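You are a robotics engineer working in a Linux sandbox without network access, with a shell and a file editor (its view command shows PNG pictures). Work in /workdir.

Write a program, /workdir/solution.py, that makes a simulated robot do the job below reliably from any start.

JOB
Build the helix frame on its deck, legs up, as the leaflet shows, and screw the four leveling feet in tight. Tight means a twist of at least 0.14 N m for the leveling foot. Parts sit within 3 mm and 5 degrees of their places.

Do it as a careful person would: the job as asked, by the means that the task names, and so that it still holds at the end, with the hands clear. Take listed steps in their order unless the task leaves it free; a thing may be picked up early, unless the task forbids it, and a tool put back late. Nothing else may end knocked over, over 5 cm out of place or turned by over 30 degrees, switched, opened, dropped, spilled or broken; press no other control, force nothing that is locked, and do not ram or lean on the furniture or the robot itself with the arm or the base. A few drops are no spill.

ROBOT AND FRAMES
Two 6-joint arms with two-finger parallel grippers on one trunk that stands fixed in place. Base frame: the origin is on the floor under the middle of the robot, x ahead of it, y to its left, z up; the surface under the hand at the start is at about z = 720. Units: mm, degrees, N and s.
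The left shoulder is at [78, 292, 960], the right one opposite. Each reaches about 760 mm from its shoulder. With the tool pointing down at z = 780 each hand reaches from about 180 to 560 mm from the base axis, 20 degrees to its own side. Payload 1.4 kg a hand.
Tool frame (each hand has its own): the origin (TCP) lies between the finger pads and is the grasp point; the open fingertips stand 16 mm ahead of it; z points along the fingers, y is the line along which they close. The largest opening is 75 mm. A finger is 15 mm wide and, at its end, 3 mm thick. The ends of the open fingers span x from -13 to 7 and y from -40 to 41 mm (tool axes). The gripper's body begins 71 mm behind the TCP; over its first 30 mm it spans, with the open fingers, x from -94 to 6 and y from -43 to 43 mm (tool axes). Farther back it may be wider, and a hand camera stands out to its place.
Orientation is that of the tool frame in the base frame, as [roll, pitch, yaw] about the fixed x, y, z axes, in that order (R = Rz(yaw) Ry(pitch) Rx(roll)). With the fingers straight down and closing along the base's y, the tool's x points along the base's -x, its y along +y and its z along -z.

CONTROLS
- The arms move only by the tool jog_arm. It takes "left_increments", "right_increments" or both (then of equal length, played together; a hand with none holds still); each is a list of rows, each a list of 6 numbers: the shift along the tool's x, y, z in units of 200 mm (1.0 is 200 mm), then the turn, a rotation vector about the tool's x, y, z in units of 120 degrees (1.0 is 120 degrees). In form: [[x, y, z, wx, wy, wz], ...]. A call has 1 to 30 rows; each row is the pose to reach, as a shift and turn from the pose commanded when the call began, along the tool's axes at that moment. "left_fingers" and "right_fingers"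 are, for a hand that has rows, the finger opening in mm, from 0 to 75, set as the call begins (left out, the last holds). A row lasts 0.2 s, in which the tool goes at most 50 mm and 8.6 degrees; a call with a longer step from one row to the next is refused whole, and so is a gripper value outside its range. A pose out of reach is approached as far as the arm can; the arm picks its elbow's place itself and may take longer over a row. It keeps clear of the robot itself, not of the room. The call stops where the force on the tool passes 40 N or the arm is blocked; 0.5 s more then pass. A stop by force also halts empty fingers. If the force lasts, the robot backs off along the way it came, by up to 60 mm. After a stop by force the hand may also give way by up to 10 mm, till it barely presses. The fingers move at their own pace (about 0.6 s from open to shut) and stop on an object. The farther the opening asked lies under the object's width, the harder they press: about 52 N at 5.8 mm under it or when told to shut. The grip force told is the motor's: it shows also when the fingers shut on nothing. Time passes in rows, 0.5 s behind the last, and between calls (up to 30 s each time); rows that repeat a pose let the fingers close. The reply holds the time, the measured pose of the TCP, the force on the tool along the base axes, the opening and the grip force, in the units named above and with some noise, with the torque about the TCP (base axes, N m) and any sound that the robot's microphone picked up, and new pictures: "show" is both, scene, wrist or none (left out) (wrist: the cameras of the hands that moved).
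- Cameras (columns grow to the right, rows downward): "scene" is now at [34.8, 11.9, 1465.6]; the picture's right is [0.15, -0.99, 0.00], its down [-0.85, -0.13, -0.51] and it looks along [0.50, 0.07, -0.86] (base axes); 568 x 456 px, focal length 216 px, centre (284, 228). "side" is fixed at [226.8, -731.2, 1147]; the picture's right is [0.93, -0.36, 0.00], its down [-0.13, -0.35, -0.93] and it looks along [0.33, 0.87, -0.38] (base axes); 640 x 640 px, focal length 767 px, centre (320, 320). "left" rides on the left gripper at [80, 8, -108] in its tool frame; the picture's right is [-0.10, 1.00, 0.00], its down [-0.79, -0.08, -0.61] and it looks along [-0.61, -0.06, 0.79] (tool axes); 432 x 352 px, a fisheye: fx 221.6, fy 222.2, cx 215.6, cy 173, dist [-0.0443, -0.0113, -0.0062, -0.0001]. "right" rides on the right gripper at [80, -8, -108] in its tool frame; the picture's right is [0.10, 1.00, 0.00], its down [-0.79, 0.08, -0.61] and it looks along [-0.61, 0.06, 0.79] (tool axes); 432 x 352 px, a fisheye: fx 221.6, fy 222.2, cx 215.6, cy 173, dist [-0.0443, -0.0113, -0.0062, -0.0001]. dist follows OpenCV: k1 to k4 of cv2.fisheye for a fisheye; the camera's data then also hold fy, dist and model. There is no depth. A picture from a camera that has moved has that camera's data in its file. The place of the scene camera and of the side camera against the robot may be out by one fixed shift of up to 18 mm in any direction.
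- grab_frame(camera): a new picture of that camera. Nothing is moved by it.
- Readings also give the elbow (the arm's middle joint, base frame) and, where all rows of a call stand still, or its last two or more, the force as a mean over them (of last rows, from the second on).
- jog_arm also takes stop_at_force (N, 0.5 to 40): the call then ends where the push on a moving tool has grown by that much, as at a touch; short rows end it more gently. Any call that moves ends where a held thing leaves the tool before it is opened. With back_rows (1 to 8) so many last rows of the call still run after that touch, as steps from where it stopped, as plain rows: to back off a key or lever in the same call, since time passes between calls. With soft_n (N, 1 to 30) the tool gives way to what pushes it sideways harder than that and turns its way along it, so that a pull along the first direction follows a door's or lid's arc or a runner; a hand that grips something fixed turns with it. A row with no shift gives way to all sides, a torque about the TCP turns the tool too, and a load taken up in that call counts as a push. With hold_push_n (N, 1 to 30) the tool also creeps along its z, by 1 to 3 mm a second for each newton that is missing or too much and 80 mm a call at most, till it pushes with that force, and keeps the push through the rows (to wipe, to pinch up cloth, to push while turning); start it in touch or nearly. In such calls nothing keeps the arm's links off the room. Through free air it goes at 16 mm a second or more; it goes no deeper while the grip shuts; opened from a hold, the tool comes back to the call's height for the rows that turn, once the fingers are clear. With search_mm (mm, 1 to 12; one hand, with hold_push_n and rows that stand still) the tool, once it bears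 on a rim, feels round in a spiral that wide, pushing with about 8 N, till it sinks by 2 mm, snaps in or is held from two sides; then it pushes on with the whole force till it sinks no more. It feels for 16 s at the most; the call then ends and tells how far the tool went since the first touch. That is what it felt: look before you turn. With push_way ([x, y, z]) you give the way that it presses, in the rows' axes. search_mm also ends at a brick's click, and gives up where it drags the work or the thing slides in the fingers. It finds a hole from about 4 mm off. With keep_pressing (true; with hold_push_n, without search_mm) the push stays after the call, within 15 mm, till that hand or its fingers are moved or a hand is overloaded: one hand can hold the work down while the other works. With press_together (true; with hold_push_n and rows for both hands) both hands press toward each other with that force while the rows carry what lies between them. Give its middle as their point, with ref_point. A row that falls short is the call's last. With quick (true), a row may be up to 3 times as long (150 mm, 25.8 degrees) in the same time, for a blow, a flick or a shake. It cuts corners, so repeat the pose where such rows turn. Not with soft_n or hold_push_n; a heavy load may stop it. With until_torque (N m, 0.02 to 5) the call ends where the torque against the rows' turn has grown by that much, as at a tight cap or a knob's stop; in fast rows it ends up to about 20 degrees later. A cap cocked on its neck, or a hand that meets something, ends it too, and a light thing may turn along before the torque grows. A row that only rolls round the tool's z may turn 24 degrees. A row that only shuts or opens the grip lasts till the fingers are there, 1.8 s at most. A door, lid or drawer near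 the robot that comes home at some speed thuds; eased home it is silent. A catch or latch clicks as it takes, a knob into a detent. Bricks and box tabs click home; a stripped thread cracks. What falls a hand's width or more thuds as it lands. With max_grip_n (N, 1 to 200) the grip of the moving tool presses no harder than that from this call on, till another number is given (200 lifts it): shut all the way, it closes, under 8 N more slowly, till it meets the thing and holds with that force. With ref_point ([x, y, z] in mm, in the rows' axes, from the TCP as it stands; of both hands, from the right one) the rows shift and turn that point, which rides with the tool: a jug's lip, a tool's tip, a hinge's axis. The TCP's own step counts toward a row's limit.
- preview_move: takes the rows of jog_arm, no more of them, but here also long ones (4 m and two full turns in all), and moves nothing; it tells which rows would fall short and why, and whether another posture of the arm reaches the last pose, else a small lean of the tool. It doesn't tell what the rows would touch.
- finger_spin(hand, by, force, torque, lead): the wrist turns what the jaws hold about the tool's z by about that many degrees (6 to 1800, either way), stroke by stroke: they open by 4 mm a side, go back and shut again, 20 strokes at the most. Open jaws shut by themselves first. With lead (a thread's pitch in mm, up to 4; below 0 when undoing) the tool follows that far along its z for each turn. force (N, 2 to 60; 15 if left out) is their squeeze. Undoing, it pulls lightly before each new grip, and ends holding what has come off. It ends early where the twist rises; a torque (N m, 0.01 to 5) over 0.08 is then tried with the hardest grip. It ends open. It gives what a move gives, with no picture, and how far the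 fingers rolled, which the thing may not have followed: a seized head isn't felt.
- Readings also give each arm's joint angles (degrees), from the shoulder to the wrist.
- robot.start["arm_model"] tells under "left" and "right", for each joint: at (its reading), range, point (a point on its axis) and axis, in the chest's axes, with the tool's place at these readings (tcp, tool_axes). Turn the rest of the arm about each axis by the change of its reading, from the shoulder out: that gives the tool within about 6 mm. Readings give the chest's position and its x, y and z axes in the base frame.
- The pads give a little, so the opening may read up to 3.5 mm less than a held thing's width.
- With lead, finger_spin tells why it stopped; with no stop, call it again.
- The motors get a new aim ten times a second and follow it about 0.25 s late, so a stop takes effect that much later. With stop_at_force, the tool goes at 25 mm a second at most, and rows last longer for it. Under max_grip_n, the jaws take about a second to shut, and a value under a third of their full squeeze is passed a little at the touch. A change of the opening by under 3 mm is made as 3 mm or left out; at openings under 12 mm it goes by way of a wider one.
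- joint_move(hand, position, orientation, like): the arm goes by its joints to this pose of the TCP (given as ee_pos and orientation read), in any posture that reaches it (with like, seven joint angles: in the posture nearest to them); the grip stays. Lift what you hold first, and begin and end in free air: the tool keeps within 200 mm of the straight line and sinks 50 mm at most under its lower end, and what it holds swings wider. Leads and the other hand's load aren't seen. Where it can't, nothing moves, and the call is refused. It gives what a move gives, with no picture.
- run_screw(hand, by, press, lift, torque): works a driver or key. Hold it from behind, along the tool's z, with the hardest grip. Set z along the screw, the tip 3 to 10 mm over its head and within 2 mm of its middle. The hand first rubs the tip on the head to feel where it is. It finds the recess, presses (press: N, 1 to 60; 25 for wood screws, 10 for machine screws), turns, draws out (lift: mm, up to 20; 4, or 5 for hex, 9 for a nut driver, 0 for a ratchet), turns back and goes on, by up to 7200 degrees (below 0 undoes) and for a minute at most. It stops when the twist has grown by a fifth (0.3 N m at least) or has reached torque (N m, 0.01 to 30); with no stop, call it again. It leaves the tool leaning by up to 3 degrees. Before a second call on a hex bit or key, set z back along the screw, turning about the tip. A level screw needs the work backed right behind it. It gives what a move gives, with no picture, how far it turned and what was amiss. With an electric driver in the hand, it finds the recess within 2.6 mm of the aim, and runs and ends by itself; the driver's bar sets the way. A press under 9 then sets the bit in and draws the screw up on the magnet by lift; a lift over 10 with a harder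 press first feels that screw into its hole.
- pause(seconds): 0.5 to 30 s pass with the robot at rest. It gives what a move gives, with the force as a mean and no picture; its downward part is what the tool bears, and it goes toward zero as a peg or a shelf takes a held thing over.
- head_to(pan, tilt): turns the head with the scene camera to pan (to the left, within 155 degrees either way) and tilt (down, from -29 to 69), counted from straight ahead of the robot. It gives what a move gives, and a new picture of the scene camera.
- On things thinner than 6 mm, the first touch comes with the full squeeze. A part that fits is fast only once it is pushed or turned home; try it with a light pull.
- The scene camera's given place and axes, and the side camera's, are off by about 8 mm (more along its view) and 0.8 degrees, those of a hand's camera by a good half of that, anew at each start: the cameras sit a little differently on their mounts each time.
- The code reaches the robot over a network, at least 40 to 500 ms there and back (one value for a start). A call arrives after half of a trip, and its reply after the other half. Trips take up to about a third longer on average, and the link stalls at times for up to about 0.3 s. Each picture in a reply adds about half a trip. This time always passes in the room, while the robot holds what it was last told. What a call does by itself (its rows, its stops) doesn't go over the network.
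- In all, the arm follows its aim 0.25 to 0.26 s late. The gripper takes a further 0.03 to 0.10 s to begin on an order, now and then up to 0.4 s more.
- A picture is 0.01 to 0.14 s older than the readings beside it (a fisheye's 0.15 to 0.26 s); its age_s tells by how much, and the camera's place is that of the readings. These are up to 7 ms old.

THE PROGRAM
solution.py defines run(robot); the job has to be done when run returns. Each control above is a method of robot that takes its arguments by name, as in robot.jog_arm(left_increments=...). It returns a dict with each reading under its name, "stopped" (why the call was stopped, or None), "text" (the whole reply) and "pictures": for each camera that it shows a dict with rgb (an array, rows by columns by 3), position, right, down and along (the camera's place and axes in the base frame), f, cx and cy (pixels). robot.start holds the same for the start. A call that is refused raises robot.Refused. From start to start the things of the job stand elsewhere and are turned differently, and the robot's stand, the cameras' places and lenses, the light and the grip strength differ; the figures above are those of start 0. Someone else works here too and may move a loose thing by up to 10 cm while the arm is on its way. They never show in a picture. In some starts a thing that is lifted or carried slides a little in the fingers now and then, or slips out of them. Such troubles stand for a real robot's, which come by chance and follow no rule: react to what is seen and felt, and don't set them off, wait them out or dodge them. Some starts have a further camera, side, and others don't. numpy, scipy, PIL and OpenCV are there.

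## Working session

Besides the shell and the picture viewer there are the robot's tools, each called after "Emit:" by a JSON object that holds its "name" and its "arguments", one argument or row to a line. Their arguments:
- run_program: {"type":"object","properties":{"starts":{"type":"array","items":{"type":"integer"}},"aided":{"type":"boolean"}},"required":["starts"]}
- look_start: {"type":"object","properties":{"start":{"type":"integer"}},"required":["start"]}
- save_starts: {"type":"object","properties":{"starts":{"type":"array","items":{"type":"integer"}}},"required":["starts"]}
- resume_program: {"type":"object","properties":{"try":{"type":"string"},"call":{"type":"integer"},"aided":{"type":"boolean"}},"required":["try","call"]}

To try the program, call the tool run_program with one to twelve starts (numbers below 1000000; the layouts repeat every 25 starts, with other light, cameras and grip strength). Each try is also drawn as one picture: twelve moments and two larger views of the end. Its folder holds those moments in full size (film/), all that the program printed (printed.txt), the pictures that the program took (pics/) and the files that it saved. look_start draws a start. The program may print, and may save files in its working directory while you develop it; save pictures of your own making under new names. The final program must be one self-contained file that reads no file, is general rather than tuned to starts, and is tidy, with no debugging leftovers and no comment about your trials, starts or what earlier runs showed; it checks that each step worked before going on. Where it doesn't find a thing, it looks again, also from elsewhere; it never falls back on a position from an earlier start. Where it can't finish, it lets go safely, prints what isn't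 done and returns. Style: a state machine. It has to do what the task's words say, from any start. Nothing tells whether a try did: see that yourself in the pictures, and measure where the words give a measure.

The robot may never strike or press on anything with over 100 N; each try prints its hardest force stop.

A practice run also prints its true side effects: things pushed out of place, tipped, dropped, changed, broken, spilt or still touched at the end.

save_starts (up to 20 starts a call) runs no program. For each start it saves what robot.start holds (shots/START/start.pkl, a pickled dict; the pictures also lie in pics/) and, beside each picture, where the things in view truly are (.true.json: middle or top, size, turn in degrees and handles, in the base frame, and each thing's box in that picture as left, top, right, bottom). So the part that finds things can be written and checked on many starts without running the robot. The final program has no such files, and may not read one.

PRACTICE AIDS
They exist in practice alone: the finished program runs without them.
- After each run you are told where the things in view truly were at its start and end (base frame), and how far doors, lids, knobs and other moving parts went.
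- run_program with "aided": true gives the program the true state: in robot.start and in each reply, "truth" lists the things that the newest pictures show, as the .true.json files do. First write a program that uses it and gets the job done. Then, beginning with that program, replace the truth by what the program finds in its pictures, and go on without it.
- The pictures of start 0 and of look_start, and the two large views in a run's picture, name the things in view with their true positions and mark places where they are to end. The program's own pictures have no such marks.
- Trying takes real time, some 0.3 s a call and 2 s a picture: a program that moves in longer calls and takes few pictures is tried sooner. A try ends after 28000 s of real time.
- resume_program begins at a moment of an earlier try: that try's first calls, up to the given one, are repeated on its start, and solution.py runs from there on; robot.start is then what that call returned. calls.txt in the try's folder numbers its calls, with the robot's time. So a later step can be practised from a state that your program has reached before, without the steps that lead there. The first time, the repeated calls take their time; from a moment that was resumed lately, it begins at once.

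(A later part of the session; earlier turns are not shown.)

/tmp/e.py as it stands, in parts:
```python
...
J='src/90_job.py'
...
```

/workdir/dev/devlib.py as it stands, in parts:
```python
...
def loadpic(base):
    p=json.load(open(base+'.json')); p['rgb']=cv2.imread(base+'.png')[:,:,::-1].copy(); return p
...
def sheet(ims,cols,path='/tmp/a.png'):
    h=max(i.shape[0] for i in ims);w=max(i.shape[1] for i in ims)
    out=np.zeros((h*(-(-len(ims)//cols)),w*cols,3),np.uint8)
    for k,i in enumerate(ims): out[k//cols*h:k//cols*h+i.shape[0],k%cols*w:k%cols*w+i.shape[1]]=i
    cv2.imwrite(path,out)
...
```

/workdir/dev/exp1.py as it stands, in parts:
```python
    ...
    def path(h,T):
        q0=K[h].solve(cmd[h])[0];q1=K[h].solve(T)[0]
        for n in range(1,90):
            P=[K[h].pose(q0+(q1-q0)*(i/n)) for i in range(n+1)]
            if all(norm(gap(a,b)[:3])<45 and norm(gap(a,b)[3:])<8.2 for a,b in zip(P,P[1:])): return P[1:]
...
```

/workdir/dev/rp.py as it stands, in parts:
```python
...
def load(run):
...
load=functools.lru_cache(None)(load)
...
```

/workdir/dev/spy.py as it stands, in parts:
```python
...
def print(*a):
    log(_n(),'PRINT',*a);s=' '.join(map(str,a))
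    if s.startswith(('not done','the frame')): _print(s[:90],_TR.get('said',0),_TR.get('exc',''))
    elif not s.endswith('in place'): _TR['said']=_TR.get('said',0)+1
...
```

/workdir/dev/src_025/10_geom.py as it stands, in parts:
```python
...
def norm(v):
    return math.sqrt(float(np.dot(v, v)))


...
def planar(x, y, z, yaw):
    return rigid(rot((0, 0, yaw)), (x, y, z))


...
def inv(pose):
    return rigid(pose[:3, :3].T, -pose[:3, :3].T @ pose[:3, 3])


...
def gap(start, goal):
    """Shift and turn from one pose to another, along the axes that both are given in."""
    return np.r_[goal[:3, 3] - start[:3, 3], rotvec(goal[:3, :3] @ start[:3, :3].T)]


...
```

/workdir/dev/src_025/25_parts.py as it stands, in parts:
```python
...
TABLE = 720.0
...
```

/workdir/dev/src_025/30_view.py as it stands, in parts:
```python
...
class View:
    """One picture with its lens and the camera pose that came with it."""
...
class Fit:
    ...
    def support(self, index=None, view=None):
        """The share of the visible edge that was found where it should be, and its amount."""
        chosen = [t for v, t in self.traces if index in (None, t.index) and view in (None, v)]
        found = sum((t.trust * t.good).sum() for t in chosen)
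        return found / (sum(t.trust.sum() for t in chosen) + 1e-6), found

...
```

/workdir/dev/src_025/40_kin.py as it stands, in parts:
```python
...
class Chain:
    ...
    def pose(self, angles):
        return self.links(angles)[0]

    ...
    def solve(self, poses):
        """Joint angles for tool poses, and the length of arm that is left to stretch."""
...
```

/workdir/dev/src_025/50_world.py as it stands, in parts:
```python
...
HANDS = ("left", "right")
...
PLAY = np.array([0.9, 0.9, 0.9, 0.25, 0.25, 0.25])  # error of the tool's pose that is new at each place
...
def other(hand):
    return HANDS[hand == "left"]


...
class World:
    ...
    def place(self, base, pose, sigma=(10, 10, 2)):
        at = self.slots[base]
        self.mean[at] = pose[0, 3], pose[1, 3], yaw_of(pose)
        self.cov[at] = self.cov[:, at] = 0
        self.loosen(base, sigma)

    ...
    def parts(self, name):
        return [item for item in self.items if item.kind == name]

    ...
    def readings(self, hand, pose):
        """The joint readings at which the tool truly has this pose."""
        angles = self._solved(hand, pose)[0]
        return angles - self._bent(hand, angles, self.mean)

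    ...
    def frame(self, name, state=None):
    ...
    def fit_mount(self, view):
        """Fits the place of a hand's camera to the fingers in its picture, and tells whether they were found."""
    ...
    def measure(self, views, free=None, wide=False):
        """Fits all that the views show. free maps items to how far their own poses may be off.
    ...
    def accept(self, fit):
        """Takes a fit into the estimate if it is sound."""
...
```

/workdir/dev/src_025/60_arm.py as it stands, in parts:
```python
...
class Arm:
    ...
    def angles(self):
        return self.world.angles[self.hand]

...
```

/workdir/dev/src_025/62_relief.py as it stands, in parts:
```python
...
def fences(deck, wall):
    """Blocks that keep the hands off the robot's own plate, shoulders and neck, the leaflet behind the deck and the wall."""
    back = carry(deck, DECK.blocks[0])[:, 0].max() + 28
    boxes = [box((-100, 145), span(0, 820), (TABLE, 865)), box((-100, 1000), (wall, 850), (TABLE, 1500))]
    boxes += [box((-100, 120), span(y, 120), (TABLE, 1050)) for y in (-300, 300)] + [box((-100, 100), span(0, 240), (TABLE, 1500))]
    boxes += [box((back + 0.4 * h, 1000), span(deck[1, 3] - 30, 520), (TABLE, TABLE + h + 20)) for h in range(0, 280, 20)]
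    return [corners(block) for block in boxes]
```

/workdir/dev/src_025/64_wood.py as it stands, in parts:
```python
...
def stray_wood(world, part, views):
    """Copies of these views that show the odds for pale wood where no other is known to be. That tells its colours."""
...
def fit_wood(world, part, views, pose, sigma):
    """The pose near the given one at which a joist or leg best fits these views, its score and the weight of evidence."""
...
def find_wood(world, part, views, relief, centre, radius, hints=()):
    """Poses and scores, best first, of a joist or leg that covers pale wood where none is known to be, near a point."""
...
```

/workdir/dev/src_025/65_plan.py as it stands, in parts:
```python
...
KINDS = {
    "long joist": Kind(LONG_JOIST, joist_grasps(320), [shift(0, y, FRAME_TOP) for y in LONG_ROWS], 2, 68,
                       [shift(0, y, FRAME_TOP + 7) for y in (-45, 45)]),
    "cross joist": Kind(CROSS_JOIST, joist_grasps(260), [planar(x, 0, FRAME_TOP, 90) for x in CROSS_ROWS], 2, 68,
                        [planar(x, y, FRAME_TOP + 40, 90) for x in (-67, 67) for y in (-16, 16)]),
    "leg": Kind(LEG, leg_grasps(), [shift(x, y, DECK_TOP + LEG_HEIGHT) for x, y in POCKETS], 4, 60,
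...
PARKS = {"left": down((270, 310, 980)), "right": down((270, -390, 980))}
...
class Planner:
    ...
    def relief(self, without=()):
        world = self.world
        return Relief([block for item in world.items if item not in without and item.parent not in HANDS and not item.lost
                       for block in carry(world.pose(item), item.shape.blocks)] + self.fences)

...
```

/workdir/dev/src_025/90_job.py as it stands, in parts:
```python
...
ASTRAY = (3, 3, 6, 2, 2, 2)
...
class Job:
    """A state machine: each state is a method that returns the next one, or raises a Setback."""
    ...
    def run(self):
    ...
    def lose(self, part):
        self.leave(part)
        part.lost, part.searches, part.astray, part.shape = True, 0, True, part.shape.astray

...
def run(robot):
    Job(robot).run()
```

Emit:
{"name": "run_program", "arguments": {
  "starts": [231,236,237],
  "aided": true
}}

```text
start 231: the program ran to its end; ended at 1390 s after 532 calls; force stops 0; side effects: none; picture: runs/027_start231/film.png
truly, at the start (base frame, mm): frame deck middle [447.0, 3.0, 740.0], turned -91.0 degrees; long joist middle [433.0, 293.0, 751.0], turned 1.0 degrees; cross joist middle [431.0, 419.0, 755.0], turned 1.0 degrees; long joist middle [434.0, 251.0, 751.0], turned 1.0 degrees; cross joist middle [432.0, 377.0, 755.0], turned 1.0 degrees; long joist middle [435.0, 209.0, 751.0], turned 1.0 degrees; cross joist middle [433.0, 335.0, 755.0], turned 1.0 degrees; frame leg middle [311.0, -347.0, 776.0], turned -91.0 degrees; frame leg middle [381.0, -348.0, 776.0], turned -91.0 degrees; frame leg middle [451.0, -350.0, 776.0], turned -91.0 degrees; frame leg middle [521.0, -352.0, 776.0], turned -91.0 degrees; leveling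 foot middle [331.0, -297.0, 739.0], turned -134.0 degrees; leveling foot middle [324.0, -202.0, 739.0], turned 55.0 degrees; leveling foot middle [538.0, -193.0, 733.0], turned -175.0 degrees; leveling foot middle [485.0, -208.0, 739.0], turned 142.0 degrees; leg rack middle [418.0, -299.0, 731.0], turned -91.0 degrees
truly, at the end (base frame, mm): frame deck middle [349.0, 6.0, 740.0], turned -91.0 degrees; long joist middle [244.0, 7.0, 745.0], turned -91.0 degrees; cross joist middle [351.0, 141.0, 749.0], turned -1.0 degrees; long joist middle [349.0, 6.0, 745.0], turned -91.0 degrees; cross joist middle [349.0, 6.0, 749.0], turned -1.0 degrees; long joist middle [454.0, 5.0, 745.0], turned -91.0 degrees; cross joist middle [347.0, -130.0, 749.0], turned -1.0 degrees; frame leg middle [436.0, -113.0, 779.0], turned -92.0 degrees; frame leg middle [260.0, -111.0, 779.0], turned -93.0 degrees; frame leg middle [438.0, 123.0, 779.0], turned 89.0 degrees; frame leg middle [262.0, 125.0, 779.0], turned -1.0 degrees; leveling foot middle [436.0, -113.0, 830.0], turned 165.0 degrees; leveling foot middle [438.0, 123.0, 830.0], turned 115.0 degrees; leveling foot middle [262.0, 125.0, 830.0], turned -114.0 degrees; leveling foot middle [260.0, -111.0, 830.0], turned 80.0 degrees; leg rack middle [418.0, -299.0, 731.0], turned -92.0 degrees
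the frame is built and its feet are tight 0

start 236: the program ran to its end; ended at 1477 s after 555 calls; force stops 0; side effects: none; picture: runs/027_start236/film.png
truly, at the start (base frame, mm): frame deck middle [472.0, -101.0, 740.0], turned -89.0 degrees; long joist middle [470.0, 198.0, 751.0], turned -1.0 degrees; cross joist middle [473.0, 324.0, 755.0], turned -1.0 degrees; long joist middle [470.0, 156.0, 751.0], turned -1.0 degrees; cross joist middle [472.0, 282.0, 755.0], turned -1.0 degrees; long joist middle [469.0, 114.0, 751.0], turned -1.0 degrees; cross joist middle [471.0, 240.0, 755.0], turned -1.0 degrees; frame leg middle [298.0, -476.0, 776.0], turned -80.0 degrees; frame leg middle [367.0, -465.0, 776.0], turned -80.0 degrees; frame leg middle [436.0, -453.0, 776.0], turned -80.0 degrees; frame leg middle [505.0, -441.0, 776.0], turned -80.0 degrees; leveling foot middle [341.0, -397.0, 739.0], turned -88.0 degrees; leveling foot middle [402.0, -328.0, 739.0], turned 158.0 degrees; leveling foot middle [330.0, -314.0, 733.0], turned 178.0 degrees; leveling foot middle [476.0, -399.0, 739.0], turned 79.0 degrees; joist rack middle [471.0, 219.0, 734.0], turned -91.0 degrees
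truly, at the end (base frame, mm): frame deck middle [360.0, -97.0, 740.0], turned -89.0 degrees; long joist middle [465.0, -96.0, 745.0], turned -89.0 degrees; cross joist middle [359.0, 38.0, 749.0], turned 1.0 degrees; long joist middle [360.0, -97.0, 745.0], turned -89.0 degrees; cross joist middle [361.0, -233.0, 749.0], turned 1.0 degrees; long joist middle [255.0, -99.0, 745.0], turned -89.0 degrees; cross joist middle [360.0, -97.0, 749.0], turned 1.0 degrees; frame leg middle [271.0, 20.0, 779.0], turned -90.0 degrees; frame leg middle [447.0, 22.0, 779.0], turned -89.0 degrees; frame leg middle [274.0, -216.0, 779.0], turned -92.0 degrees; frame leg middle [450.0, -214.0, 779.0], turned 1.0 degrees; leveling foot middle [271.0, 20.0, 830.0], turned -7.0 degrees; leveling foot middle [447.0, 22.0, 830.0], turned 29.0 degrees; leveling foot middle [274.0, -216.0, 830.0], turned -178.0 degrees; leveling foot middle [450.0, -214.0, 830.0], turned 174.0 degrees; leg rack middle [393.0, -409.0, 731.0], turned -80.0 degrees
the frame is built and its feet are tight 0

start 237: the program ran to its end; ended at 1516 s after 541 calls; force stops 0; side effects: none; picture: runs/027_start237/film.png
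truly, at the start (base frame, mm): frame deck middle [490.0, 0.0, 740.0], turned -90.0 degrees; long joist middle [490.0, 320.0, 751.0], turned -10.0 degrees; cross joist middle [512.0, 445.0, 755.0], turned -10.0 degrees; long joist middle [483.0, 279.0, 751.0], turned -10.0 degrees; cross joist middle [505.0, 403.0, 755.0], turned -10.0 degrees; long joist middle [475.0, 238.0, 751.0], turned -10.0 degrees; cross joist middle [497.0, 362.0, 755.0], turned -10.0 degrees; frame leg middle [393.0, -366.0, 776.0], turned -83.0 degrees; frame leg middle [462.0, -357.0, 776.0], turned -83.0 degrees; frame leg middle [532.0, -348.0, 776.0], turned -83.0 degrees; frame leg middle [601.0, -340.0, 776.0], turned -83.0 degrees; leveling foot middle [380.0, -266.0, 743.0], turned -83.0 degrees; leveling foot middle [433.0, -293.0, 739.0], turned -149.0 degrees; leveling foot middle [552.0, -293.0, 739.0], turned -161.0 degrees; leveling foot middle [468.0, -198.0, 733.0], turned 12.0 degrees; leg rack middle [491.0, -303.0, 731.0], turned -83.0 degrees
truly, at the end (base frame, mm): frame deck middle [368.0, 0.0, 740.0], turned -92.0 degrees; long joist middle [473.0, -3.0, 745.0], turned -91.0 degrees; cross joist middle [365.0, -136.0, 749.0], turned -2.0 degrees; long joist middle [368.0, 0.0, 745.0], turned -91.0 degrees; cross joist middle [368.0, 0.0, 749.0], turned -2.0 degrees; long joist middle [263.0, 3.0, 745.0], turned -91.0 degrees; cross joist middle [371.0, 135.0, 749.0], turned -2.0 degrees; frame leg middle [459.0, 116.0, 779.0], turned -1.0 degrees; frame leg middle [277.0, -116.0, 779.0], turned -93.0 degrees; frame leg middle [453.0, -120.0, 779.0], turned 177.0 degrees; frame leg middle [283.0, 121.0, 779.0], turned -3.0 degrees; leveling foot middle [283.0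, 121.0, 830.0], turned 72.0 degrees; leveling foot middle [459.0, 116.0, 830.0], turned 173.0 degrees; leveling foot middle [453.0, -120.0, 830.0], turned 24.0 degrees; leveling foot middle [277.0, -116.0, 830.0], turned 92.0 degrees; joist rack middle [494.0, 341.0, 734.0], turned -100.0 degrees
the frame is built and its feet are tight 0
```

```bash
cd /workdir/runs/026_start231; ls pics | grep png | awk -F_ '$1+0>=88' | tr '\n' ' '; echo; cat /workdir/dev/devlib.py | head -30; cat /workdir/dev/rp.py
```

```text
089_left.png 090_left.png 095_left.png 097_right.png 098_right.png 099_left.png 100_right.png 104_left.png 105_right.png 108_left.png 109_right.png 112_left.png 113_left.png 120_scene.png 121_left.png 122_left.png 124_right.png 127_right.png 129_left.png 130_left.png 131_left.png 132_left.png 134_left.png 135_left.png 136_left.png 137_left.png 139_left.png 140_left.png 141_left.png 142_left.png 144_left.png 145_left.png 146_left.png 147_left.png 148_left.png 150_left.png 151_left.png 152_left.png 153_left.png 154_left.png 156_left.png 157_left.png 158_left.png 159_left.png 160_left.png 162_left.png 163_left.png 164_left.png 166_right.png 167_right.png 170_left.png 171_left.png 173_right.png 176_left.png 178_right.png 180_left.png 181_left.png 183_left.png 186_left.png 187_right.png 188_right.png 189_left.png 191_right.png 197_left.png 198_right.png 201_left.png 202_right.png 205_left.png 206_left.png 210_left.png 211_right.png 212_right.png 213_left.png 215_right.png 220_left.png 221_right.png 224_left.png 225_right.png 227_left.png 229_right.png 232_left.png 233_left.png 234_left.png 236_right.png 238_left.png 239_left.png 242_right.png 244_left.png 245_left.png 247_scene.png 248_left.png 249_left.png 251_right.png 253_scene.png 254_left.png 255_left.png 257_right.png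 259_scene.png 260_left.png 261_left.png 263_right.png 
import glob, json, pickle, os, sys
def source(skip=()):
    return '\n\n'.join(open(f).read() for f in sorted(glob.glob('/workdir/dev/src/*.py')) if os.path.basename(f)[:2] not in skip)
for _f in sorted(glob.glob('/workdir/dev/'+os.environ.get('SRC','src')+'/*.py')):
    exec(compile(open(_f).read(),_f,'exec'))
np.set_printoptions(precision=2,suppress=True,linewidth=170)
def loadpic(base):
    p=json.load(open(base+'.json')); p['rgb']=cv2.imread(base+'.png')[:,:,::-1].copy(); return p
def things(s):
    seen={}
    for f in sorted(glob.glob(f'/workdir/shots/{s}/pics/*.true.json')):
        for t in json.load(open(f))['things']: seen[(t['name'],tuple(t['centre']))]=t
    return list(seen.values())
def overlay(fit,v=0,sc=2):
    view=fit.views[v]
    im=cv2.resize(view.rgb[:,:,::-1],None,fx=sc,fy=sc,interpolation=cv2.INTER_CUBIC).copy()
    scene=fit.layout(fit.x)
    for k,t in fit.traces:
        if k!=v: continue
        uv=view.project(carry(scene[v][t.index][1],t.points))
        for p,g in zip(uv,t.good):
            c=np.rint((p+0.5)*sc-0.5).astype(int)
            cv2.circle(im,(int(c[0]),int(c[1])),1,(0,200,0) if g else (255,0,255),-1)
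    return im
def sheet(ims,cols,path='/tmp/a.png'):
    h=max(i.shape[0] for i in ims);w=max(i.shape[1] for i in ims)
    out=np.zeros((h*(-(-len(ims)//cols)),w*cols,3),np.uint8)
    for k,i in enumerate(ims): out[k//cols*h:k//cols*h+i.shape[0],k%cols*w:k%cols*w+i.shape[1]]=i
    cv2.imwrite(path,out)
def records(run):
"""replays a run with its own solution.py and stores the state before every observe in RUN/obs.pkl;
   load(run) gives (R, obs); state(R,o) rebuilds a World of the present source for one of them."""
from devlib import *
import copy
class Done(Exception): pass
class Fake:
    class Refused(Exception): pass
    def __init__(s,R): s.R=R;s.start=R[0][2];s.n=0
    def __getattr__(s,name):
        def call(**k):
            s.n+=1
            if s.n>=len(s.R) or s.R[s.n][0]!=name: raise Done(f'{s.n} {name}')
            return dict(s.R[s.n][2])
        return call
def rundir(run): return run if os.path.isdir(str(run)) else glob.glob(f'/workdir/runs/{run}')[0]
def make(run):
    d=rundir(run);R=records(d);g={'OFFLINE':True,'__name__':'sol'};exec(compile(open(d+'/solution.py').read(),'sol','exec'),g)
    g['log']=lambda *a:None;g['_print']=lambda *a:None;robot=Fake(R);obs=[];W=g['World'];oo=W.observe;ov=W.view
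    def view(self,reply,camera):
        v=ov(self,reply,camera);v.call=next(i for i in range(robot.n,-1,-1) if camera in (R[i][2].get('pictures') or {}) and R[i][2]['pictures'][camera] is reply['pictures'][camera]);return v
    def observe(self,views,free=None,wide=False):
        obs.append(dict(n=robot.n,mean=self.mean.copy(),cov=self.cov.copy(),angles=dict(self.angles),openings=dict(self.openings),wide=wide,
            items=[(i.kind,i.parent,i.pose.copy(),i.seat,i.lost) for i in self.items],views=[(v.camera,v.call) for v in views],
            free={self.items.index(i):s for i,s in (free or {}).items()},scene=self.scene_camera))
        return oo(self,views,free,wide)
    W.observe=observe;W.view=view
    try: g['run'](robot)
    except Done as e: print('replay ended',e)
    pickle.dump(obs,open(d+'/obs.pkl','wb'))
def load(run):
    d=rundir(run)
    if os.path.exists(d+'/obs.stream'):
        O=[];f=open(d+'/obs.stream','rb')
        while True:
            try: O.append(pickle.load(f));O[-1]['cov']=O[-1]['cov'].astype(float)
            except Exception: return records(d),O
    if not os.path.exists(d+'/obs.pkl'): make(run)
    return records(d),pickle.load(open(d+'/obs.pkl','rb'))
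def state(R,o):
    W=World(R[0][2]);W.mean,W.cov,W.angles,W.openings,W.scene_camera=o['mean'].copy(),o['cov'].copy(),dict(o['angles']),dict(o['openings']),o['scene']
    for k,p,pose,seat,lost in o['items']:
        sh=DECK if k=='deck' else {'joist rack':JOIST_RACK,'leg rack':LEG_RACK}[p] if k=='rack' else KINDS[k].shape
        it=Item(k,sh,p,pose.copy(),lost);it.seat=seat;W.items.append(it)
    for it,a in zip(W.items,o.get('astray',[])):
        if a: it.astray,it.shape=True,it.shape.astray
    return W,[W.view(R[c][2],cam) for cam,c in o['views']],{W.items[i]:s for i,s in o['free'].items()}
def redo(R,o):
    W,V,F=state(R,o);old=W.accept(W.measure(V,F,o['wide']));return W,old,F
load=functools.lru_cache(None)(load)
def show(pairs,sc=2,cols=3,crop=None):
    ims=[]
    for run,n in [(r,n) for r,ns in pairs for n in ns]:
        R,O=load(run)
        o=next(o for o in O if o['n']==n);W,V,F=state(R,o)
        keep={i:i.pose for i in F};fit=W.measure(V,F,o['wide'])
        for i,p in keep.items(): i.pose=p
        im=overlay(fit,0,sc)
        if crop and F:
            i=list(F)[0];c=(V[0].pixels(carry(W.pose(i),(0,0,-25 if i.kind=='leg' else 0)))*sc).astype(int);im=cv2.getRectSubPix(im,(crop,crop),(float(c[0]),float(c[1])))
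        cv2.putText(im,str(n),(5,20),0,.7,(0,255,255),2);ims.append(im)
    sheet(ims,cols)
if __name__=='__main__':
    for r in sys.argv[1:]: make(r)
```

```bash
cd /workdir/dev; sed -n 14,272p src/50_world.py
```

```text
    **{base: [0, 0, 0] for base in BASES},
}


def other(hand):
    return HANDS[hand == "left"]


class Item:
    """A shape with its pose in a parent frame: the deck, a rack or a hand."""

    def __init__(self, kind, shape, parent, pose, lost=False):
        self.kind, self.shape, self.parent, self.pose = kind, shape, parent, pose
        self.seat = self.target = None  # the seat on the deck that it stands in, and the one that it is meant for
        self.like = np.eye(4)  # which of its like turns it has in the seat
        self.width = 0.0  # the opening at which the fingers took it
        self.turned = 0.0  # how far it has been screwed in
        self.shunned = 0.0  # for each grasp, how much speaks against trying it again
        self.failures = collections.Counter()  # how often, in this grasp, it failed to be seated or handed over
        self.searches = 0  # how often it has been searched for since it got lost
        self.sure, self.done, self.lost, self.astray = True, False, lost, lost


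class World:
    """A Kalman filter over the arms' errors, the cameras' mounts and the places of deck and racks."""

    def __init__(self, start):
        ends = np.cumsum([len(sigma) for sigma in DOUBTS.values()])
        self.slots = {key: slice(end - len(sigma), end) for (key, sigma), end in zip(DOUBTS.items(), ends)}
        self.mean = np.zeros(ends[-1])
        self.cov = np.diag(np.concatenate(list(DOUBTS.values())) ** 2)
        self.chains = {hand: Chain(start["arm_model"][hand], np.array(start["chest position"])) for hand in HANDS}
        self.angles, self.openings, self.items, self.stops, self.wall = {}, {}, [], 0, WALL
        self.read(start)
        self.mounts = {hand: inv(self.chains[hand].pose(self.angles[hand])) @ View(start["pictures"][hand]).given
                       for hand in HANDS}
        self.scene_camera = View(start["pictures"]["scene"]).given

    def read(self, reply):
        self.stops += bool(reply.get("stopped"))
        for hand in HANDS:
            angles = self.chains[hand].sharpen(np.array(reply[hand + "_joint angles"])[JOINTS],
                                               rigid(from_euler(reply[hand + "_orientation"]), reply[hand + "_ee_pos"]))
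            kept = math.exp(-norm(angles - self.angles.get(hand, angles)) / 15)
            at = self.slots[hand, "play"]
            self.mean[at] *= kept
            self.cov[at] *= kept
            self.cov[:, at] *= kept
            self.cov[at, at] += np.diag(PLAY ** 2 * (1.03 - kept ** 2))
            self.angles[hand], self.openings[hand] = angles, reply[hand + "_opening"]

    def place(self, base, pose, sigma=(10, 10, 2)):
        at = self.slots[base]
        self.mean[at] = pose[0, 3], pose[1, 3], yaw_of(pose)
        self.cov[at] = self.cov[:, at] = 0
        self.loosen(base, sigma)

    def loosen(self, base, sigma):
        self.cov[self.slots[base], self.slots[base]] += np.diag(np.square(sigma, dtype=float))

    def _bent(self, hand, angles, state):
        sag = (SAG + state[self.slots[hand, "sag"]]) * self.chains[hand].weight(angles)
        return state[self.slots[hand, "zero"]] + sag

    def _offset(self, hand, state):
        return state[self.slots[hand, "play"]] + np.r_[state[self.slots[hand, "base"]], 0, 0, 0]

    def tool(self, hand, angles=None, state=None):
        """The true pose of the tool at these readings."""
        angles = self.angles[hand] if angles is None else angles
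        state = self.mean if state is None else state
        return nudge(self.chains[hand].pose(angles + self._bent(hand, angles, state)), self._offset(hand, state))

    def tools(self, hand, path):
        """Nearly the true poses of the tool along a path of readings."""
        bent = np.linspace(*(self._bent(hand, angles, self.mean) for angles in path[[0, -1]]), len(path))
        return shift(*self._offset(hand, self.mean)[:3]) @ self.chains[hand].poses(path + bent)

    def joints(self, hand):
        return self.chains[hand].links(self.angles[hand])[1] + self.mean[self.slots[hand, "base"]]

    def held(self, hand):
        return next((item for item in self.items if item.parent == hand), None)

    def parts(self, name):
        return [item for item in self.items if item.kind == name]

    def free_seats(self, name):
        parts = self.parts(name)
        return [seat for seat in range(len(parts)) if not any(part.done and part.seat == seat for part in parts)]

    def _solved(self, hand, poses):
        offset, poses = self._offset(hand, self.mean), np.array(poses)
        poses[..., :3, :3] = rot(-offset[3:]) @ poses[..., :3, :3]
        poses[..., :3, 3] -= offset[:3]
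        return self.chains[hand].solve(poses)

    def readings(self, hand, pose):
        """The joint readings at which the tool truly has this pose."""
        angles = self._solved(hand, pose)[0]
        return angles - self._bent(hand, angles, self.mean)

    def room(self, hand, poses):
        """How easily the arm reaches each of these poses (below 0: not at all)."""
        angles, spare = self._solved(hand, poses)
        angles = angles - self.mean[self.slots[hand, "zero"]]
        hull = carry_all(np.asarray(poses), HAND_CORNERS)[..., ::2] - self.mean[self.slots[hand, "base"]][::2]
        off_trunk = np.linalg.norm(np.maximum(hull - TRUNK, 0), axis=-1).min(-1)
        chain = self.chains[hand]
        off_wall = self.wall - chain.bones(angles)[..., 1].max(-1)
        return np.min([chain.room(angles, spare), angles[..., 2] - chain.crook - 12, off_trunk - 44, off_wall / 2 - 36], 0)

    def spare(self, hand, poses):
        """The length of arm that is left to stretch at each of these poses."""
        return self._solved(hand, poses)[1]

    def balls(self, hand, poses):
        """Middles and radii of balls that cover the arm, the hand and what it holds, at each of these tool poses."""
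        held = self.held(hand)
        finger = FINGER_BALLS + (0, (held.width if held else 75) / 2, 0, 0)
        load = [(*point, 10) for point in carry(held.pose, held.shape.skin[::4])] if held else []
        balls = np.vstack([HAND_BALLS, finger, finger * (1, -1, 1, 1), *load])
        bones = self.chains[hand].bones(self._solved(hand, poses)[0]) + self.mean[self.slots[hand, "base"]]
        middles = np.concatenate([LIMB_BALLS @ bones, carry_all(poses, balls[:, :3])], -2)
        return middles, np.r_[[LIMB_RADIUS] * len(LIMB_BALLS), balls[:, 3]]

    def gaps(self, hand, poses, rivals):
        """The gap between each ball of this arm and each of the other, whose tool is at rivals."""
        (own, radii), (others, other_radii) = self.balls(hand, poses), self.balls(other(hand), rivals)
        return np.linalg.norm(own[..., None, :] - others[..., None, :, :], axis=-1) - radii[:, None] - other_radii

    def frame(self, name, state=None):
        state = self.mean if state is None else state
        if name in HANDS:
            return self.tool(name, state=state)
        if name in BASES:
            x, y, yaw = state[self.slots[name]]
            return planar(x, y, TABLE, yaw)
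        if name == "scene camera":
            return nudge(self.scene_camera, state[self.slots["scene"]])
        if name == "table":
            return shift(z=TABLE)
        hand = name.split()[0]
        return self.tool(hand, state=state) @ nudge(self.mounts[hand], state[self.slots[hand, "mount"]])

    def pose(self, item):
        return self.frame(item.parent) @ item.pose

    def attach(self, item, parent):
        item.pose, item.parent = inv(self.frame(parent)) @ self.pose(item), parent

    def view(self, reply, camera):
        view = View(reply["pictures"][camera])
        view.camera = camera
        if camera == "scene":
            self.scene_camera = view.given
        view.pose = self.frame(camera + " camera")
        for hand in HANDS:
            if hand == camera:
                mask_hand(view, self.tool(hand), self.openings[hand])
            else:
                mask_arm(view, self.joints(hand), self.tool(hand), self.openings[hand])
        return view

    def fit_mount(self, view):
        """Fits the place of a hand's camera to the fingers in its picture, and tells whether they were found."""
        hand = view.camera

        def layout(x):
            eye = inv(shift(*x) @ self.mounts[hand])
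            return [[(finger, eye @ shift(y=side * self.openings[hand] / 2), 1.0) for side, finger in FINGERS.items()]]

        fit = Fit([view], layout, [5, 5, 5]).search(1.3, 44, 6)
        self.mean[self.slots[hand, "mount"]][:3] = fit.x
        return fit.support()[0] > 0.6

    def _sensitivity(self, names):
        """How the named frames shift and turn with the state."""
        blocks = []
        for name in names:
            block, pose, owner = np.zeros((6, len(self.mean))), self.frame(name), name.replace(" camera", "")
            for key, at in self.slots.items():
                if owner in (key, key[0]):
                    for i in range(at.start, at.stop):
                        state = self.mean.copy()
                        state[i] += 0.01
                        block[:, i] = gap(pose, self.frame(name, state)) / 0.01
            blocks.append(block)
        return np.vstack(blocks)

    def _cast(self, view, free):
        """The items that matter in a view, each with the shape to trace and the weight of its edges."""
        cast = []
        for item in self.items:
            points = carry(self.pose(item), item.shape.skin)
            if item in free or item.kind == "deck" or not item.lost and view.clear(view.pixels(points), view.inside).any():
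                near = view.camera == "scene" or np.linalg.norm(points - view.pose[:3, 3], axis=1).min() < 330
                weight = 1.0 if item in free or item.parent == "deck" else 0.5 * near * (item.parent in BASES)
                shape = item.shape if item.parent in BASES else item.shape.whole
                cast.append((item, shape, weight * (len(shape.points) > 0)))
        if view.camera in HANDS and not self.held(view.camera) and self.openings[view.camera] > 15:
            cast += [(Item("finger", finger, view.camera, shift(y=side * self.openings[view.camera] / 2)), finger, 0.3)
                     for side, finger in FINGERS.items()]
        return cast

    def measure(self, views, free=None, wide=False):
        """Fits all that the views show. free maps items to how far their own poses may be off.

        Returns the fit, with the share and the amount of each item's edges that were found.
        """
        free = free or {}
        casts = [self._cast(view, free) for view in views]
        names = sorted({view.camera + " camera" for view in views} | {role[0].parent for cast in casts for role in cast})
        poses = [self.frame(name) for name in names]
        link = self._sensitivity(names)
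        variance, modes = np.linalg.eigh(link @ self.cov @ link.T)
        modes, variance = modes[:, variance > 1e-5], variance[variance > 1e-5]
        count, root = len(variance), modes * np.sqrt(variance)

        def own_pose(item, x):
            if item not in free:
                return item.pose
            at = count + 6 * list(free).index(item)
            return item.pose @ twist(x[at:at + 6] * np.asarray(free[item]))

        def layout(x):
            frames = dict(zip(names, map(nudge, poses, (root @ x[:count]).reshape(-1, 6))))
            eyes = [inv(frames[view.camera + " camera"]) for view in views]
            return [[(shape, eye @ frames[item.parent] @ own_pose(item, x), weight) for item, shape, weight in cast]
                    for eye, cast in zip(eyes, casts)]

        fit = Fit(views, layout, np.ones(count + 6 * len(free)))
        if wide or fit.refine().support(view=0)[0] < 0.72:
            fit.x[:] = 0
            fit.search(1.3, 30 if wide else 16)
        (share, amount), (joint_share, joint_amount) = fit.support(view=0), fit.support()
        fit.sound = share > 0.55 and amount > 60 or share > 0.45 and joint_share > 0.65 and joint_amount > 150
        fit.share, fit.amount = {}, {}
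        for item in self.items:
            traces = [t for v, t in fit.traces if casts[v][t.index][0] is item]
            fit.amount[item] = sum((t.trust * t.good).sum() for t in traces)
            fit.share[item] = fit.amount[item] / (sum(t.trust.sum() for t in traces) + 1e-6)
        fit.gain = self.cov @ link.T @ modes / np.sqrt(variance)
        fit.poses = {item: own_pose(item, fit.x) for item in free if fit.share[item] > 0.4}
        return fit

    def accept(self, fit):
        """Takes a fit into the estimate if it is sound."""
        if fit.sound:
            count = fit.gain.shape[1]
            self.mean += fit.gain @ fit.x[:count]
            self.cov += fit.gain @ (np.linalg.inv(fit.normal)[:count, :count] - np.eye(count)) @ fit.gain.T
            for item, pose in fit.poses.items():
                item.pose = pose
            for view in fit.views:
                view.pose = self.frame(view.camera + " camera")
            for base in BASES:
                self.loosen(base, (0.3, 0.3, 0.06))
        return fit
```

```bash
cd /workdir/dev; cat > cp.py <<'E'
"""contact sheet of a clean run's pictures: cp.py RUN a b [scale] [cols]"""
import sys,glob,os,cv2,numpy as np
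d='/workdir/runs/'+sys.argv[1]+'/pics/';sel=sys.argv[2]
sc=float(sys.argv[3]) if len(sys.argv)>3 else .5;cols=int(sys.argv[4]) if len(sys.argv)>4 else 6
want=set()
for s in sel.split(','):
    a,_,b=s.partition('-');want|=set(range(int(a),int(b or a)+1))
ims=[]
for f in sorted(glob.glob(d+'*.png')):
    n=os.path.basename(f)
    if int(n[:3]) in want and 'scene' not in n and 'side' not in n:
        im=cv2.resize(cv2.imread(f),None,fx=sc,fy=sc,interpolation=cv2.INTER_AREA if sc<1 else cv2.INTER_CUBIC);cv2.putText(im,n[:5],(3,14),0,.5,(0,255,255),1);ims.append(im)
h,w=ims[0].shape[:2];out=np.zeros((h*(-(-len(ims)//cols)),w*cols,3),np.uint8)
for k,i in enumerate(ims): out[k//cols*h:k//cols*h+h,k%cols*w:k%cols*w+w]=i
cv2.imwrite('/tmp/a.png',out)
E
python3 cp.py 026_start231 112-164 0.42 7
```

```text
(no output)
```

View /tmp/a.png

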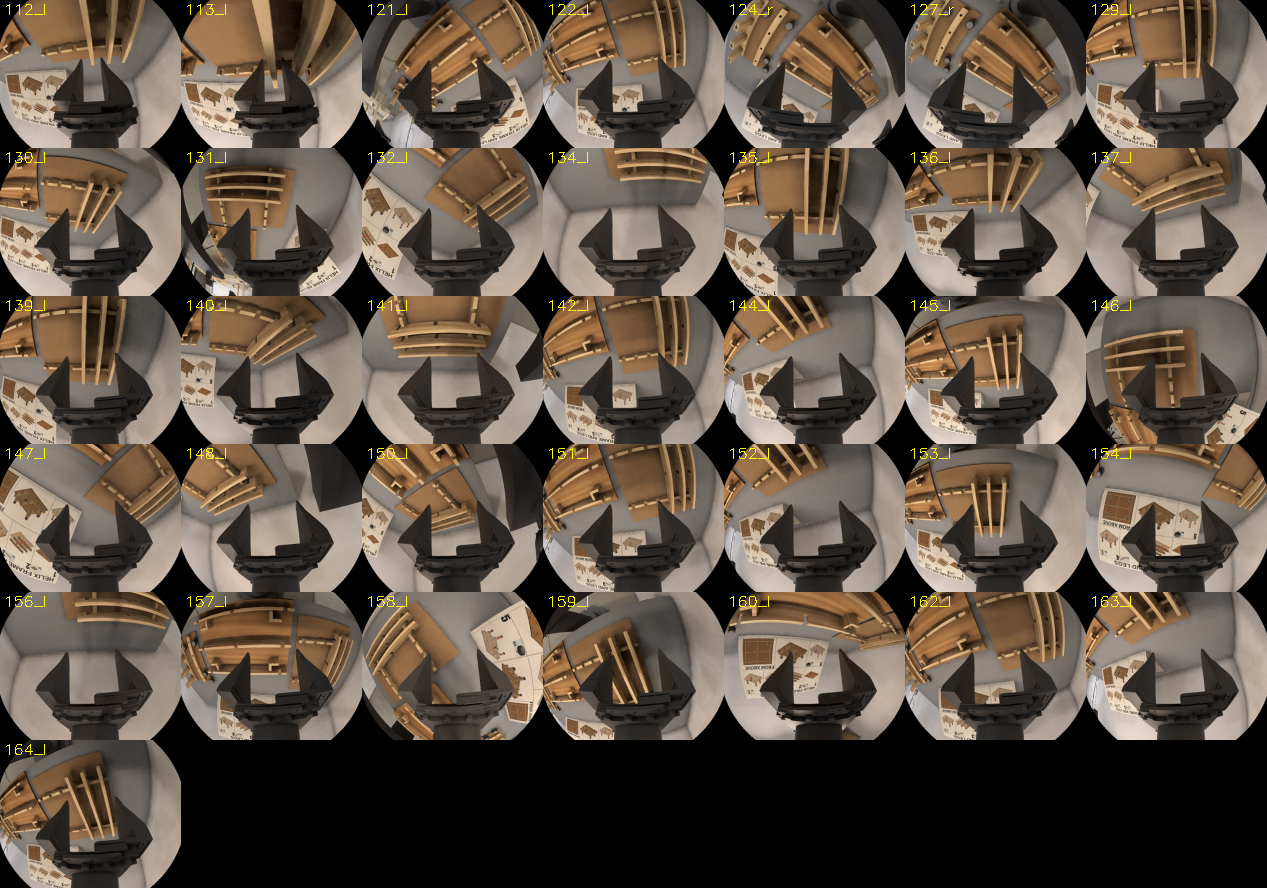

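```bash
cd /workdir/dev; cat > re_.py <<'E'
"""rebuilds a world from the pictures of a clean run"""
from devlib import *
def start_of(s):
    d=sorted(glob.glob(f'/workdir/runs/*_start{s}/rec.pkl'))[-1];n,k,r=pickle.load(open(d,'rb'))
    for p in r['pictures'].values(): p['rgb']=cv2.imdecode(p['rgb'],1)
    return r
class Re:
    def __init__(s,run,bases):
        s.d='/workdir/runs/'+run+'/pics/';st=start_of(run.split('start')[1])
        class R: start=st
        s.J=Job(R);s.W=W=s.J.world
        for b,p in bases.items(): W.place(b,planar(p[0],p[1],TABLE,p[2]),(6,6,1.5))
        s.names={int(os.path.basename(f)[:3]):os.path.basename(f)[4:-4] for f in glob.glob(s.d+'*.png')}
        for h in HANDS: W.angles[h]=W.readings(h,PARKS[h])
        for n in (2,4): W.fit_mount(s.view(n))
    def view(s,n,opening=75):
        W=s.W;h=s.names[n];p=loadpic(f'{s.d}{n:03d}_{h}')
        T=View(p).given@inv(W.mounts[h]);q=W.chains[h].solve(T)[0]
        W.angles[other(h)]=W.readings(other(h),PARKS[other(h)])
        at=W.slots[h,'play'];kept=math.exp(-norm(q-W.angles[h])/15)
        W.mean[at]*=kept;W.cov[at]*=kept;W.cov[:,at]*=kept;W.cov[at,at]+=np.diag(PLAY**2*(1.03-kept**2))
        W.angles[h],W.openings[h]=q,opening
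        v=W.view({'pictures':{h:p}},h);v.n=n;return v
    def look(s,n,opening=75,quiet=False):
        f=s.W.accept(s.W.measure([s.view(n,opening)],None,True))
        if not quiet: print(n,f.sound,'%.2f/%d'%f.support(view=0),end='; ')
        return f.views[0]
E
cat > t231.py <<'E'
from re_ import *
r=Re('026_start231',{'deck':(352,3,-91),'joist rack':(433,314,1),'leg rack':(418,-299,-1)});W=r.W;J=r.J
for i,p in enumerate(W.parts('long joist')): p.parent,p.pose,p.seat,p.done='deck',KINDS['long joist'].seats[i],i,True
print([W.pose(p)[:3,3] for p in W.parts('cross joist')])
for n in (121,122,124,121,122,124): r.look(n)
part=W.parts('cross joist')[0];true=part.pose.copy();J.lose(part)
J.planner.edge=200;J.planner.fences=fences(W.frame('deck'),600)
V={n:r.look(n) for n in r.names if 127<=n<=164}
pickle.dump((W.mean,),open('/tmp/w.pkl','wb'))
T=W.frame('joist rack')@true
def rep(found): print(*['\n  %.2f %s'%(s,gap(T,p).round(1)) for p,s in found])
rel=J.planner.relief()
for ns,rad in (((127,129,130,131,132,134),190),((142,144,145,146,147,148,150),270),(range(151,161),350)):
    rep(find_wood(W,part,[V[n] for n in ns if n in V],rel,T[:3,3],rad))
for ns in ((135,136,137),(139,140,141)):
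    vs=[V[n] for n in ns]+[V[n] for n in (127,129,130,131,132,134)]
    rep(find_wood(W,part,vs,rel,T[:3,3],40,[T]))
    print(fit_wood(W,part,vs,T,ASTRAY)[1:])
S=stray_wood(W,part,[V[n] for n in (127,129,130,131,132,134,135,136,137)])
sheet([np.dstack([(128+127*v.odds).astype(np.uint8)]*3)//2+v.rgb[:,:,::-1]//2 for v in S],3)
E
python3 t231.py
```

```text
[array([432.63, 335.  , 775.  ]), array([431.9 , 376.99, 775.  ]), array([431.17, 418.98, 775.  ])]
121 True 0.90/833; 122 True 0.96/1234; 124 True 0.90/956; 121 True 0.90/834; 122 True 0.96/1233; 124 True 0.90/956; 162 True 0.96/947; 164 True 0.97/774; 139 True 0.98/638; 140 True 0.97/529; 152 True 0.99/405; 131 True 0.98/668; 144 True 0.99/470; 153 True 0.94/700; 160 True 0.95/539; 148 True 0.99/436; 146 True 0.91/559; 163 True 0.99/409; 150 True 0.96/572; 147 True 0.98/296; 130 True 0.97/703; 159 True 0.94/682; 145 True 0.95/761; 142 True 0.97/899; 135 True 0.97/622; 141 True 0.92/495; 137 True 0.99/499; 136 True 0.97/586; 129 True 0.96/738; 132 True 0.99/448; 154 True 0.96/512; 158 True 0.98/552; 127 True 0.90/959; 151 True 0.98/958; 156 True 1.00/493; 134 True 1.00/513; 157 True 0.93/972; 
  0.62 [-29.6  35.  -37.7 -94.3  -1.7  -0.2] 
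  0.62 [-30.2  -4.9 -34.7  85.8   1.5  -0.1] 
  0.53 [-40.   35.5 -36.9 -82.   -4.6  -4.9] 
  0.49 [-46.8  -6.8 -32.5  94.2   1.   -0.3]

  0.44 [-40.6  36.9 -43.3  -4.1 121.6 127.6] 
  0.42 [ -42.6   -1.2  -45.7    4.1 -138.9  114.4] 
  0.39 [-43.2  37.6 -38.3 -80.5  -1.4  -2.5] 
  0.44 [-42.2   0.6 -47.5  99.4   1.3   0. ]

  0.48 [-37.2  -3.4 -43.5 105.8   2.1  -0.2] 
  0.48 [ -42.9   -3.6  -43.4    3.  -143.2  108.6] 
  0.45 [ -44.7   34.9  -32.5    1.8 -108.6 -143.3] 
  0.44 [-43.7  35.  -32.7 -74.4  -1.3   0.1]

  1.00 [-0.8  0.  -0.1  0.8  0.1 -0.2] 
  0.91 [  -0.8    0.6  -40.1 -179.2   -3.1    0.1] 
  0.79 [-35.3  -0.5  -0.1   0.7   0.2  -0.1] 
  0.59 [ -30.6   -3.5  -44.4    2.8 -137.7  115.5] 
  0.55 [-42.6  35.8 -37.5  -1.9 115.7 137.8] 
  0.42 [-46.3  -0.9 -41.4 166.2   3.8  -3. ]
(np.float64(1.3740839956970798), np.float64(718.3731463272561))

  1.02 [-1.   0.3 -0.1  0.7  0.1 -0.2] 
  0.92 [  -1.1    0.9  -40.1 -179.2   -3.2    0.2] 
  0.48 [ -45.1   -5.   -34.4   -1.3  122.6 -131.7] 
  0.49 [-46.2  -2.8 -43.4 115.2   2.   -0.2] 
  0.47 [-37.3  33.6 -26.7 -65.2  -1.3  -0.5] 
  0.49 [-41.1  35.8 -39.6  -7.2 118.3 128.7]
(np.float64(1.3672711360019356), np.float64(782.7146235326267))
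```

View /tmp/a.png

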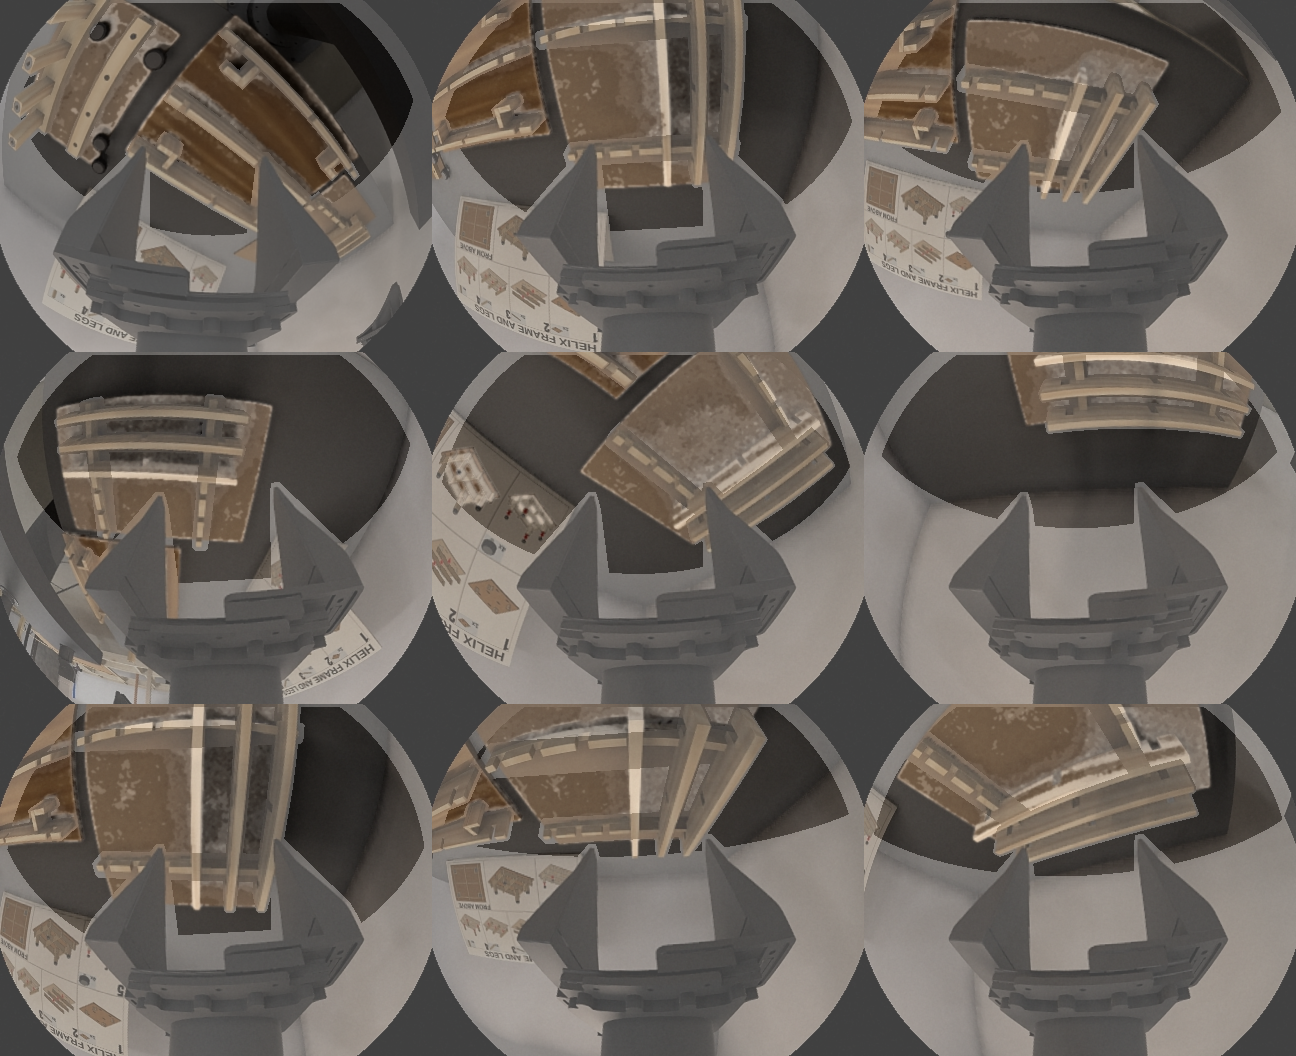

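```bash
cd /workdir/dev; ls ../runs/026_start236/pics | grep png | awk -F_ '$1+0>=255 && $1+0<=470' | sed 's/.png//; s/_left/l/; s/_right/r/' | tr '\n' ' '; python3 cp.py 026_start236 372-425 0.42 7
```

```text
255r 256l 260r 261l 264r 265l 268r 269r 273r 274l 275l 276r 277l 283r 284l 287r 288l 290r 291r 292r 293r 295r 296r 297r 298r 299r 300r 301r 302r 303r 304r 309r 310l 311l 312r 313l 316r 317l 320r 321l 325l 327l 333l 340l 346l 352l 359l 365l 383l 392l 394r 395r 398r 399l 401l 402r 403l 407r 408l 411r 412l 415r 416l 418r 419r 420r 421r 422r 425l 427r 429l 431r 432r 434r 436l 438r 441l 443r 445l 447r 449r 450r 451r 454r 456l 457l 458r 459l 462r 463l 464r 465l 468r 469l 470l 
```

View /tmp/a.png

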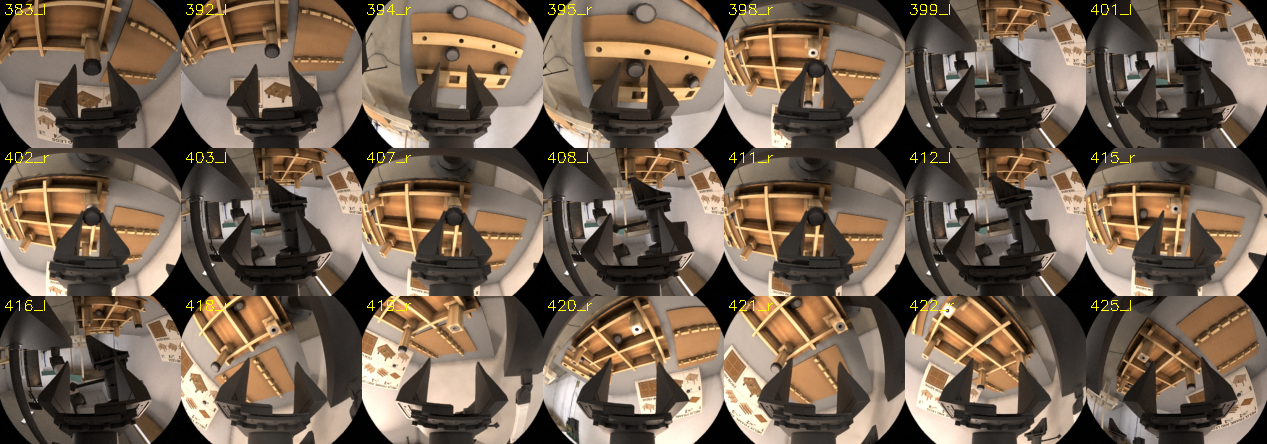

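```bash
cd /workdir/dev; python3 - <<'E'
import cv2,numpy as np,json
d='/workdir/runs/026_start236/pics/';ims=[]
for n in ('398_right','402_right','407_right','411_right','415_right'):
    im=cv2.imread(d+n+'.png');c=cv2.resize(im[95:215,155:275],None,fx=2.1,fy=2.1,interpolation=cv2.INTER_CUBIC);c=(255*(c/255.)**.6).astype(np.uint8);cv2.putText(c,n[:5],(3,14),0,.5,(0,255,255),1);ims.append(c)
    print(n,json.load(open(d+n+'.json'))['position'])
for n in ('399_left','401_left','403_left','408_left','412_left'):
    im=cv2.imread(d+n+'.png');c=cv2.resize(im[0:120,170:290],None,fx=2.1,fy=2.1,interpolation=cv2.INTER_CUBIC);c=(255*(c/255.)**.6).astype(np.uint8);cv2.putText(c,n[:5],(3,14),0,.5,(0,255,255),1);ims.append(c)
    print(n,json.load(open(d+n+'.json'))['position'])
cv2.imwrite('/tmp/a.png',np.vstack([np.hstack(ims[:5]),np.hstack(ims[5:])]))
E
```

```text
398_right [179.3, 21.5, 998.4]
402_right [187.8, 17.4, 979.7]
407_right [201.7, 16.1, 980.4]
411_right [198.7, 16.3, 974.4]
415_right [197.4, 15.8, 1014.8]
399_left [242.1, 290.0, 939.8]
401_left [242.1, 289.9, 939.8]
403_left [242.1, 289.9, 939.6]
408_left [241.8, 289.8, 939.3]
412_left [241.7, 289.7, 939.1]
```

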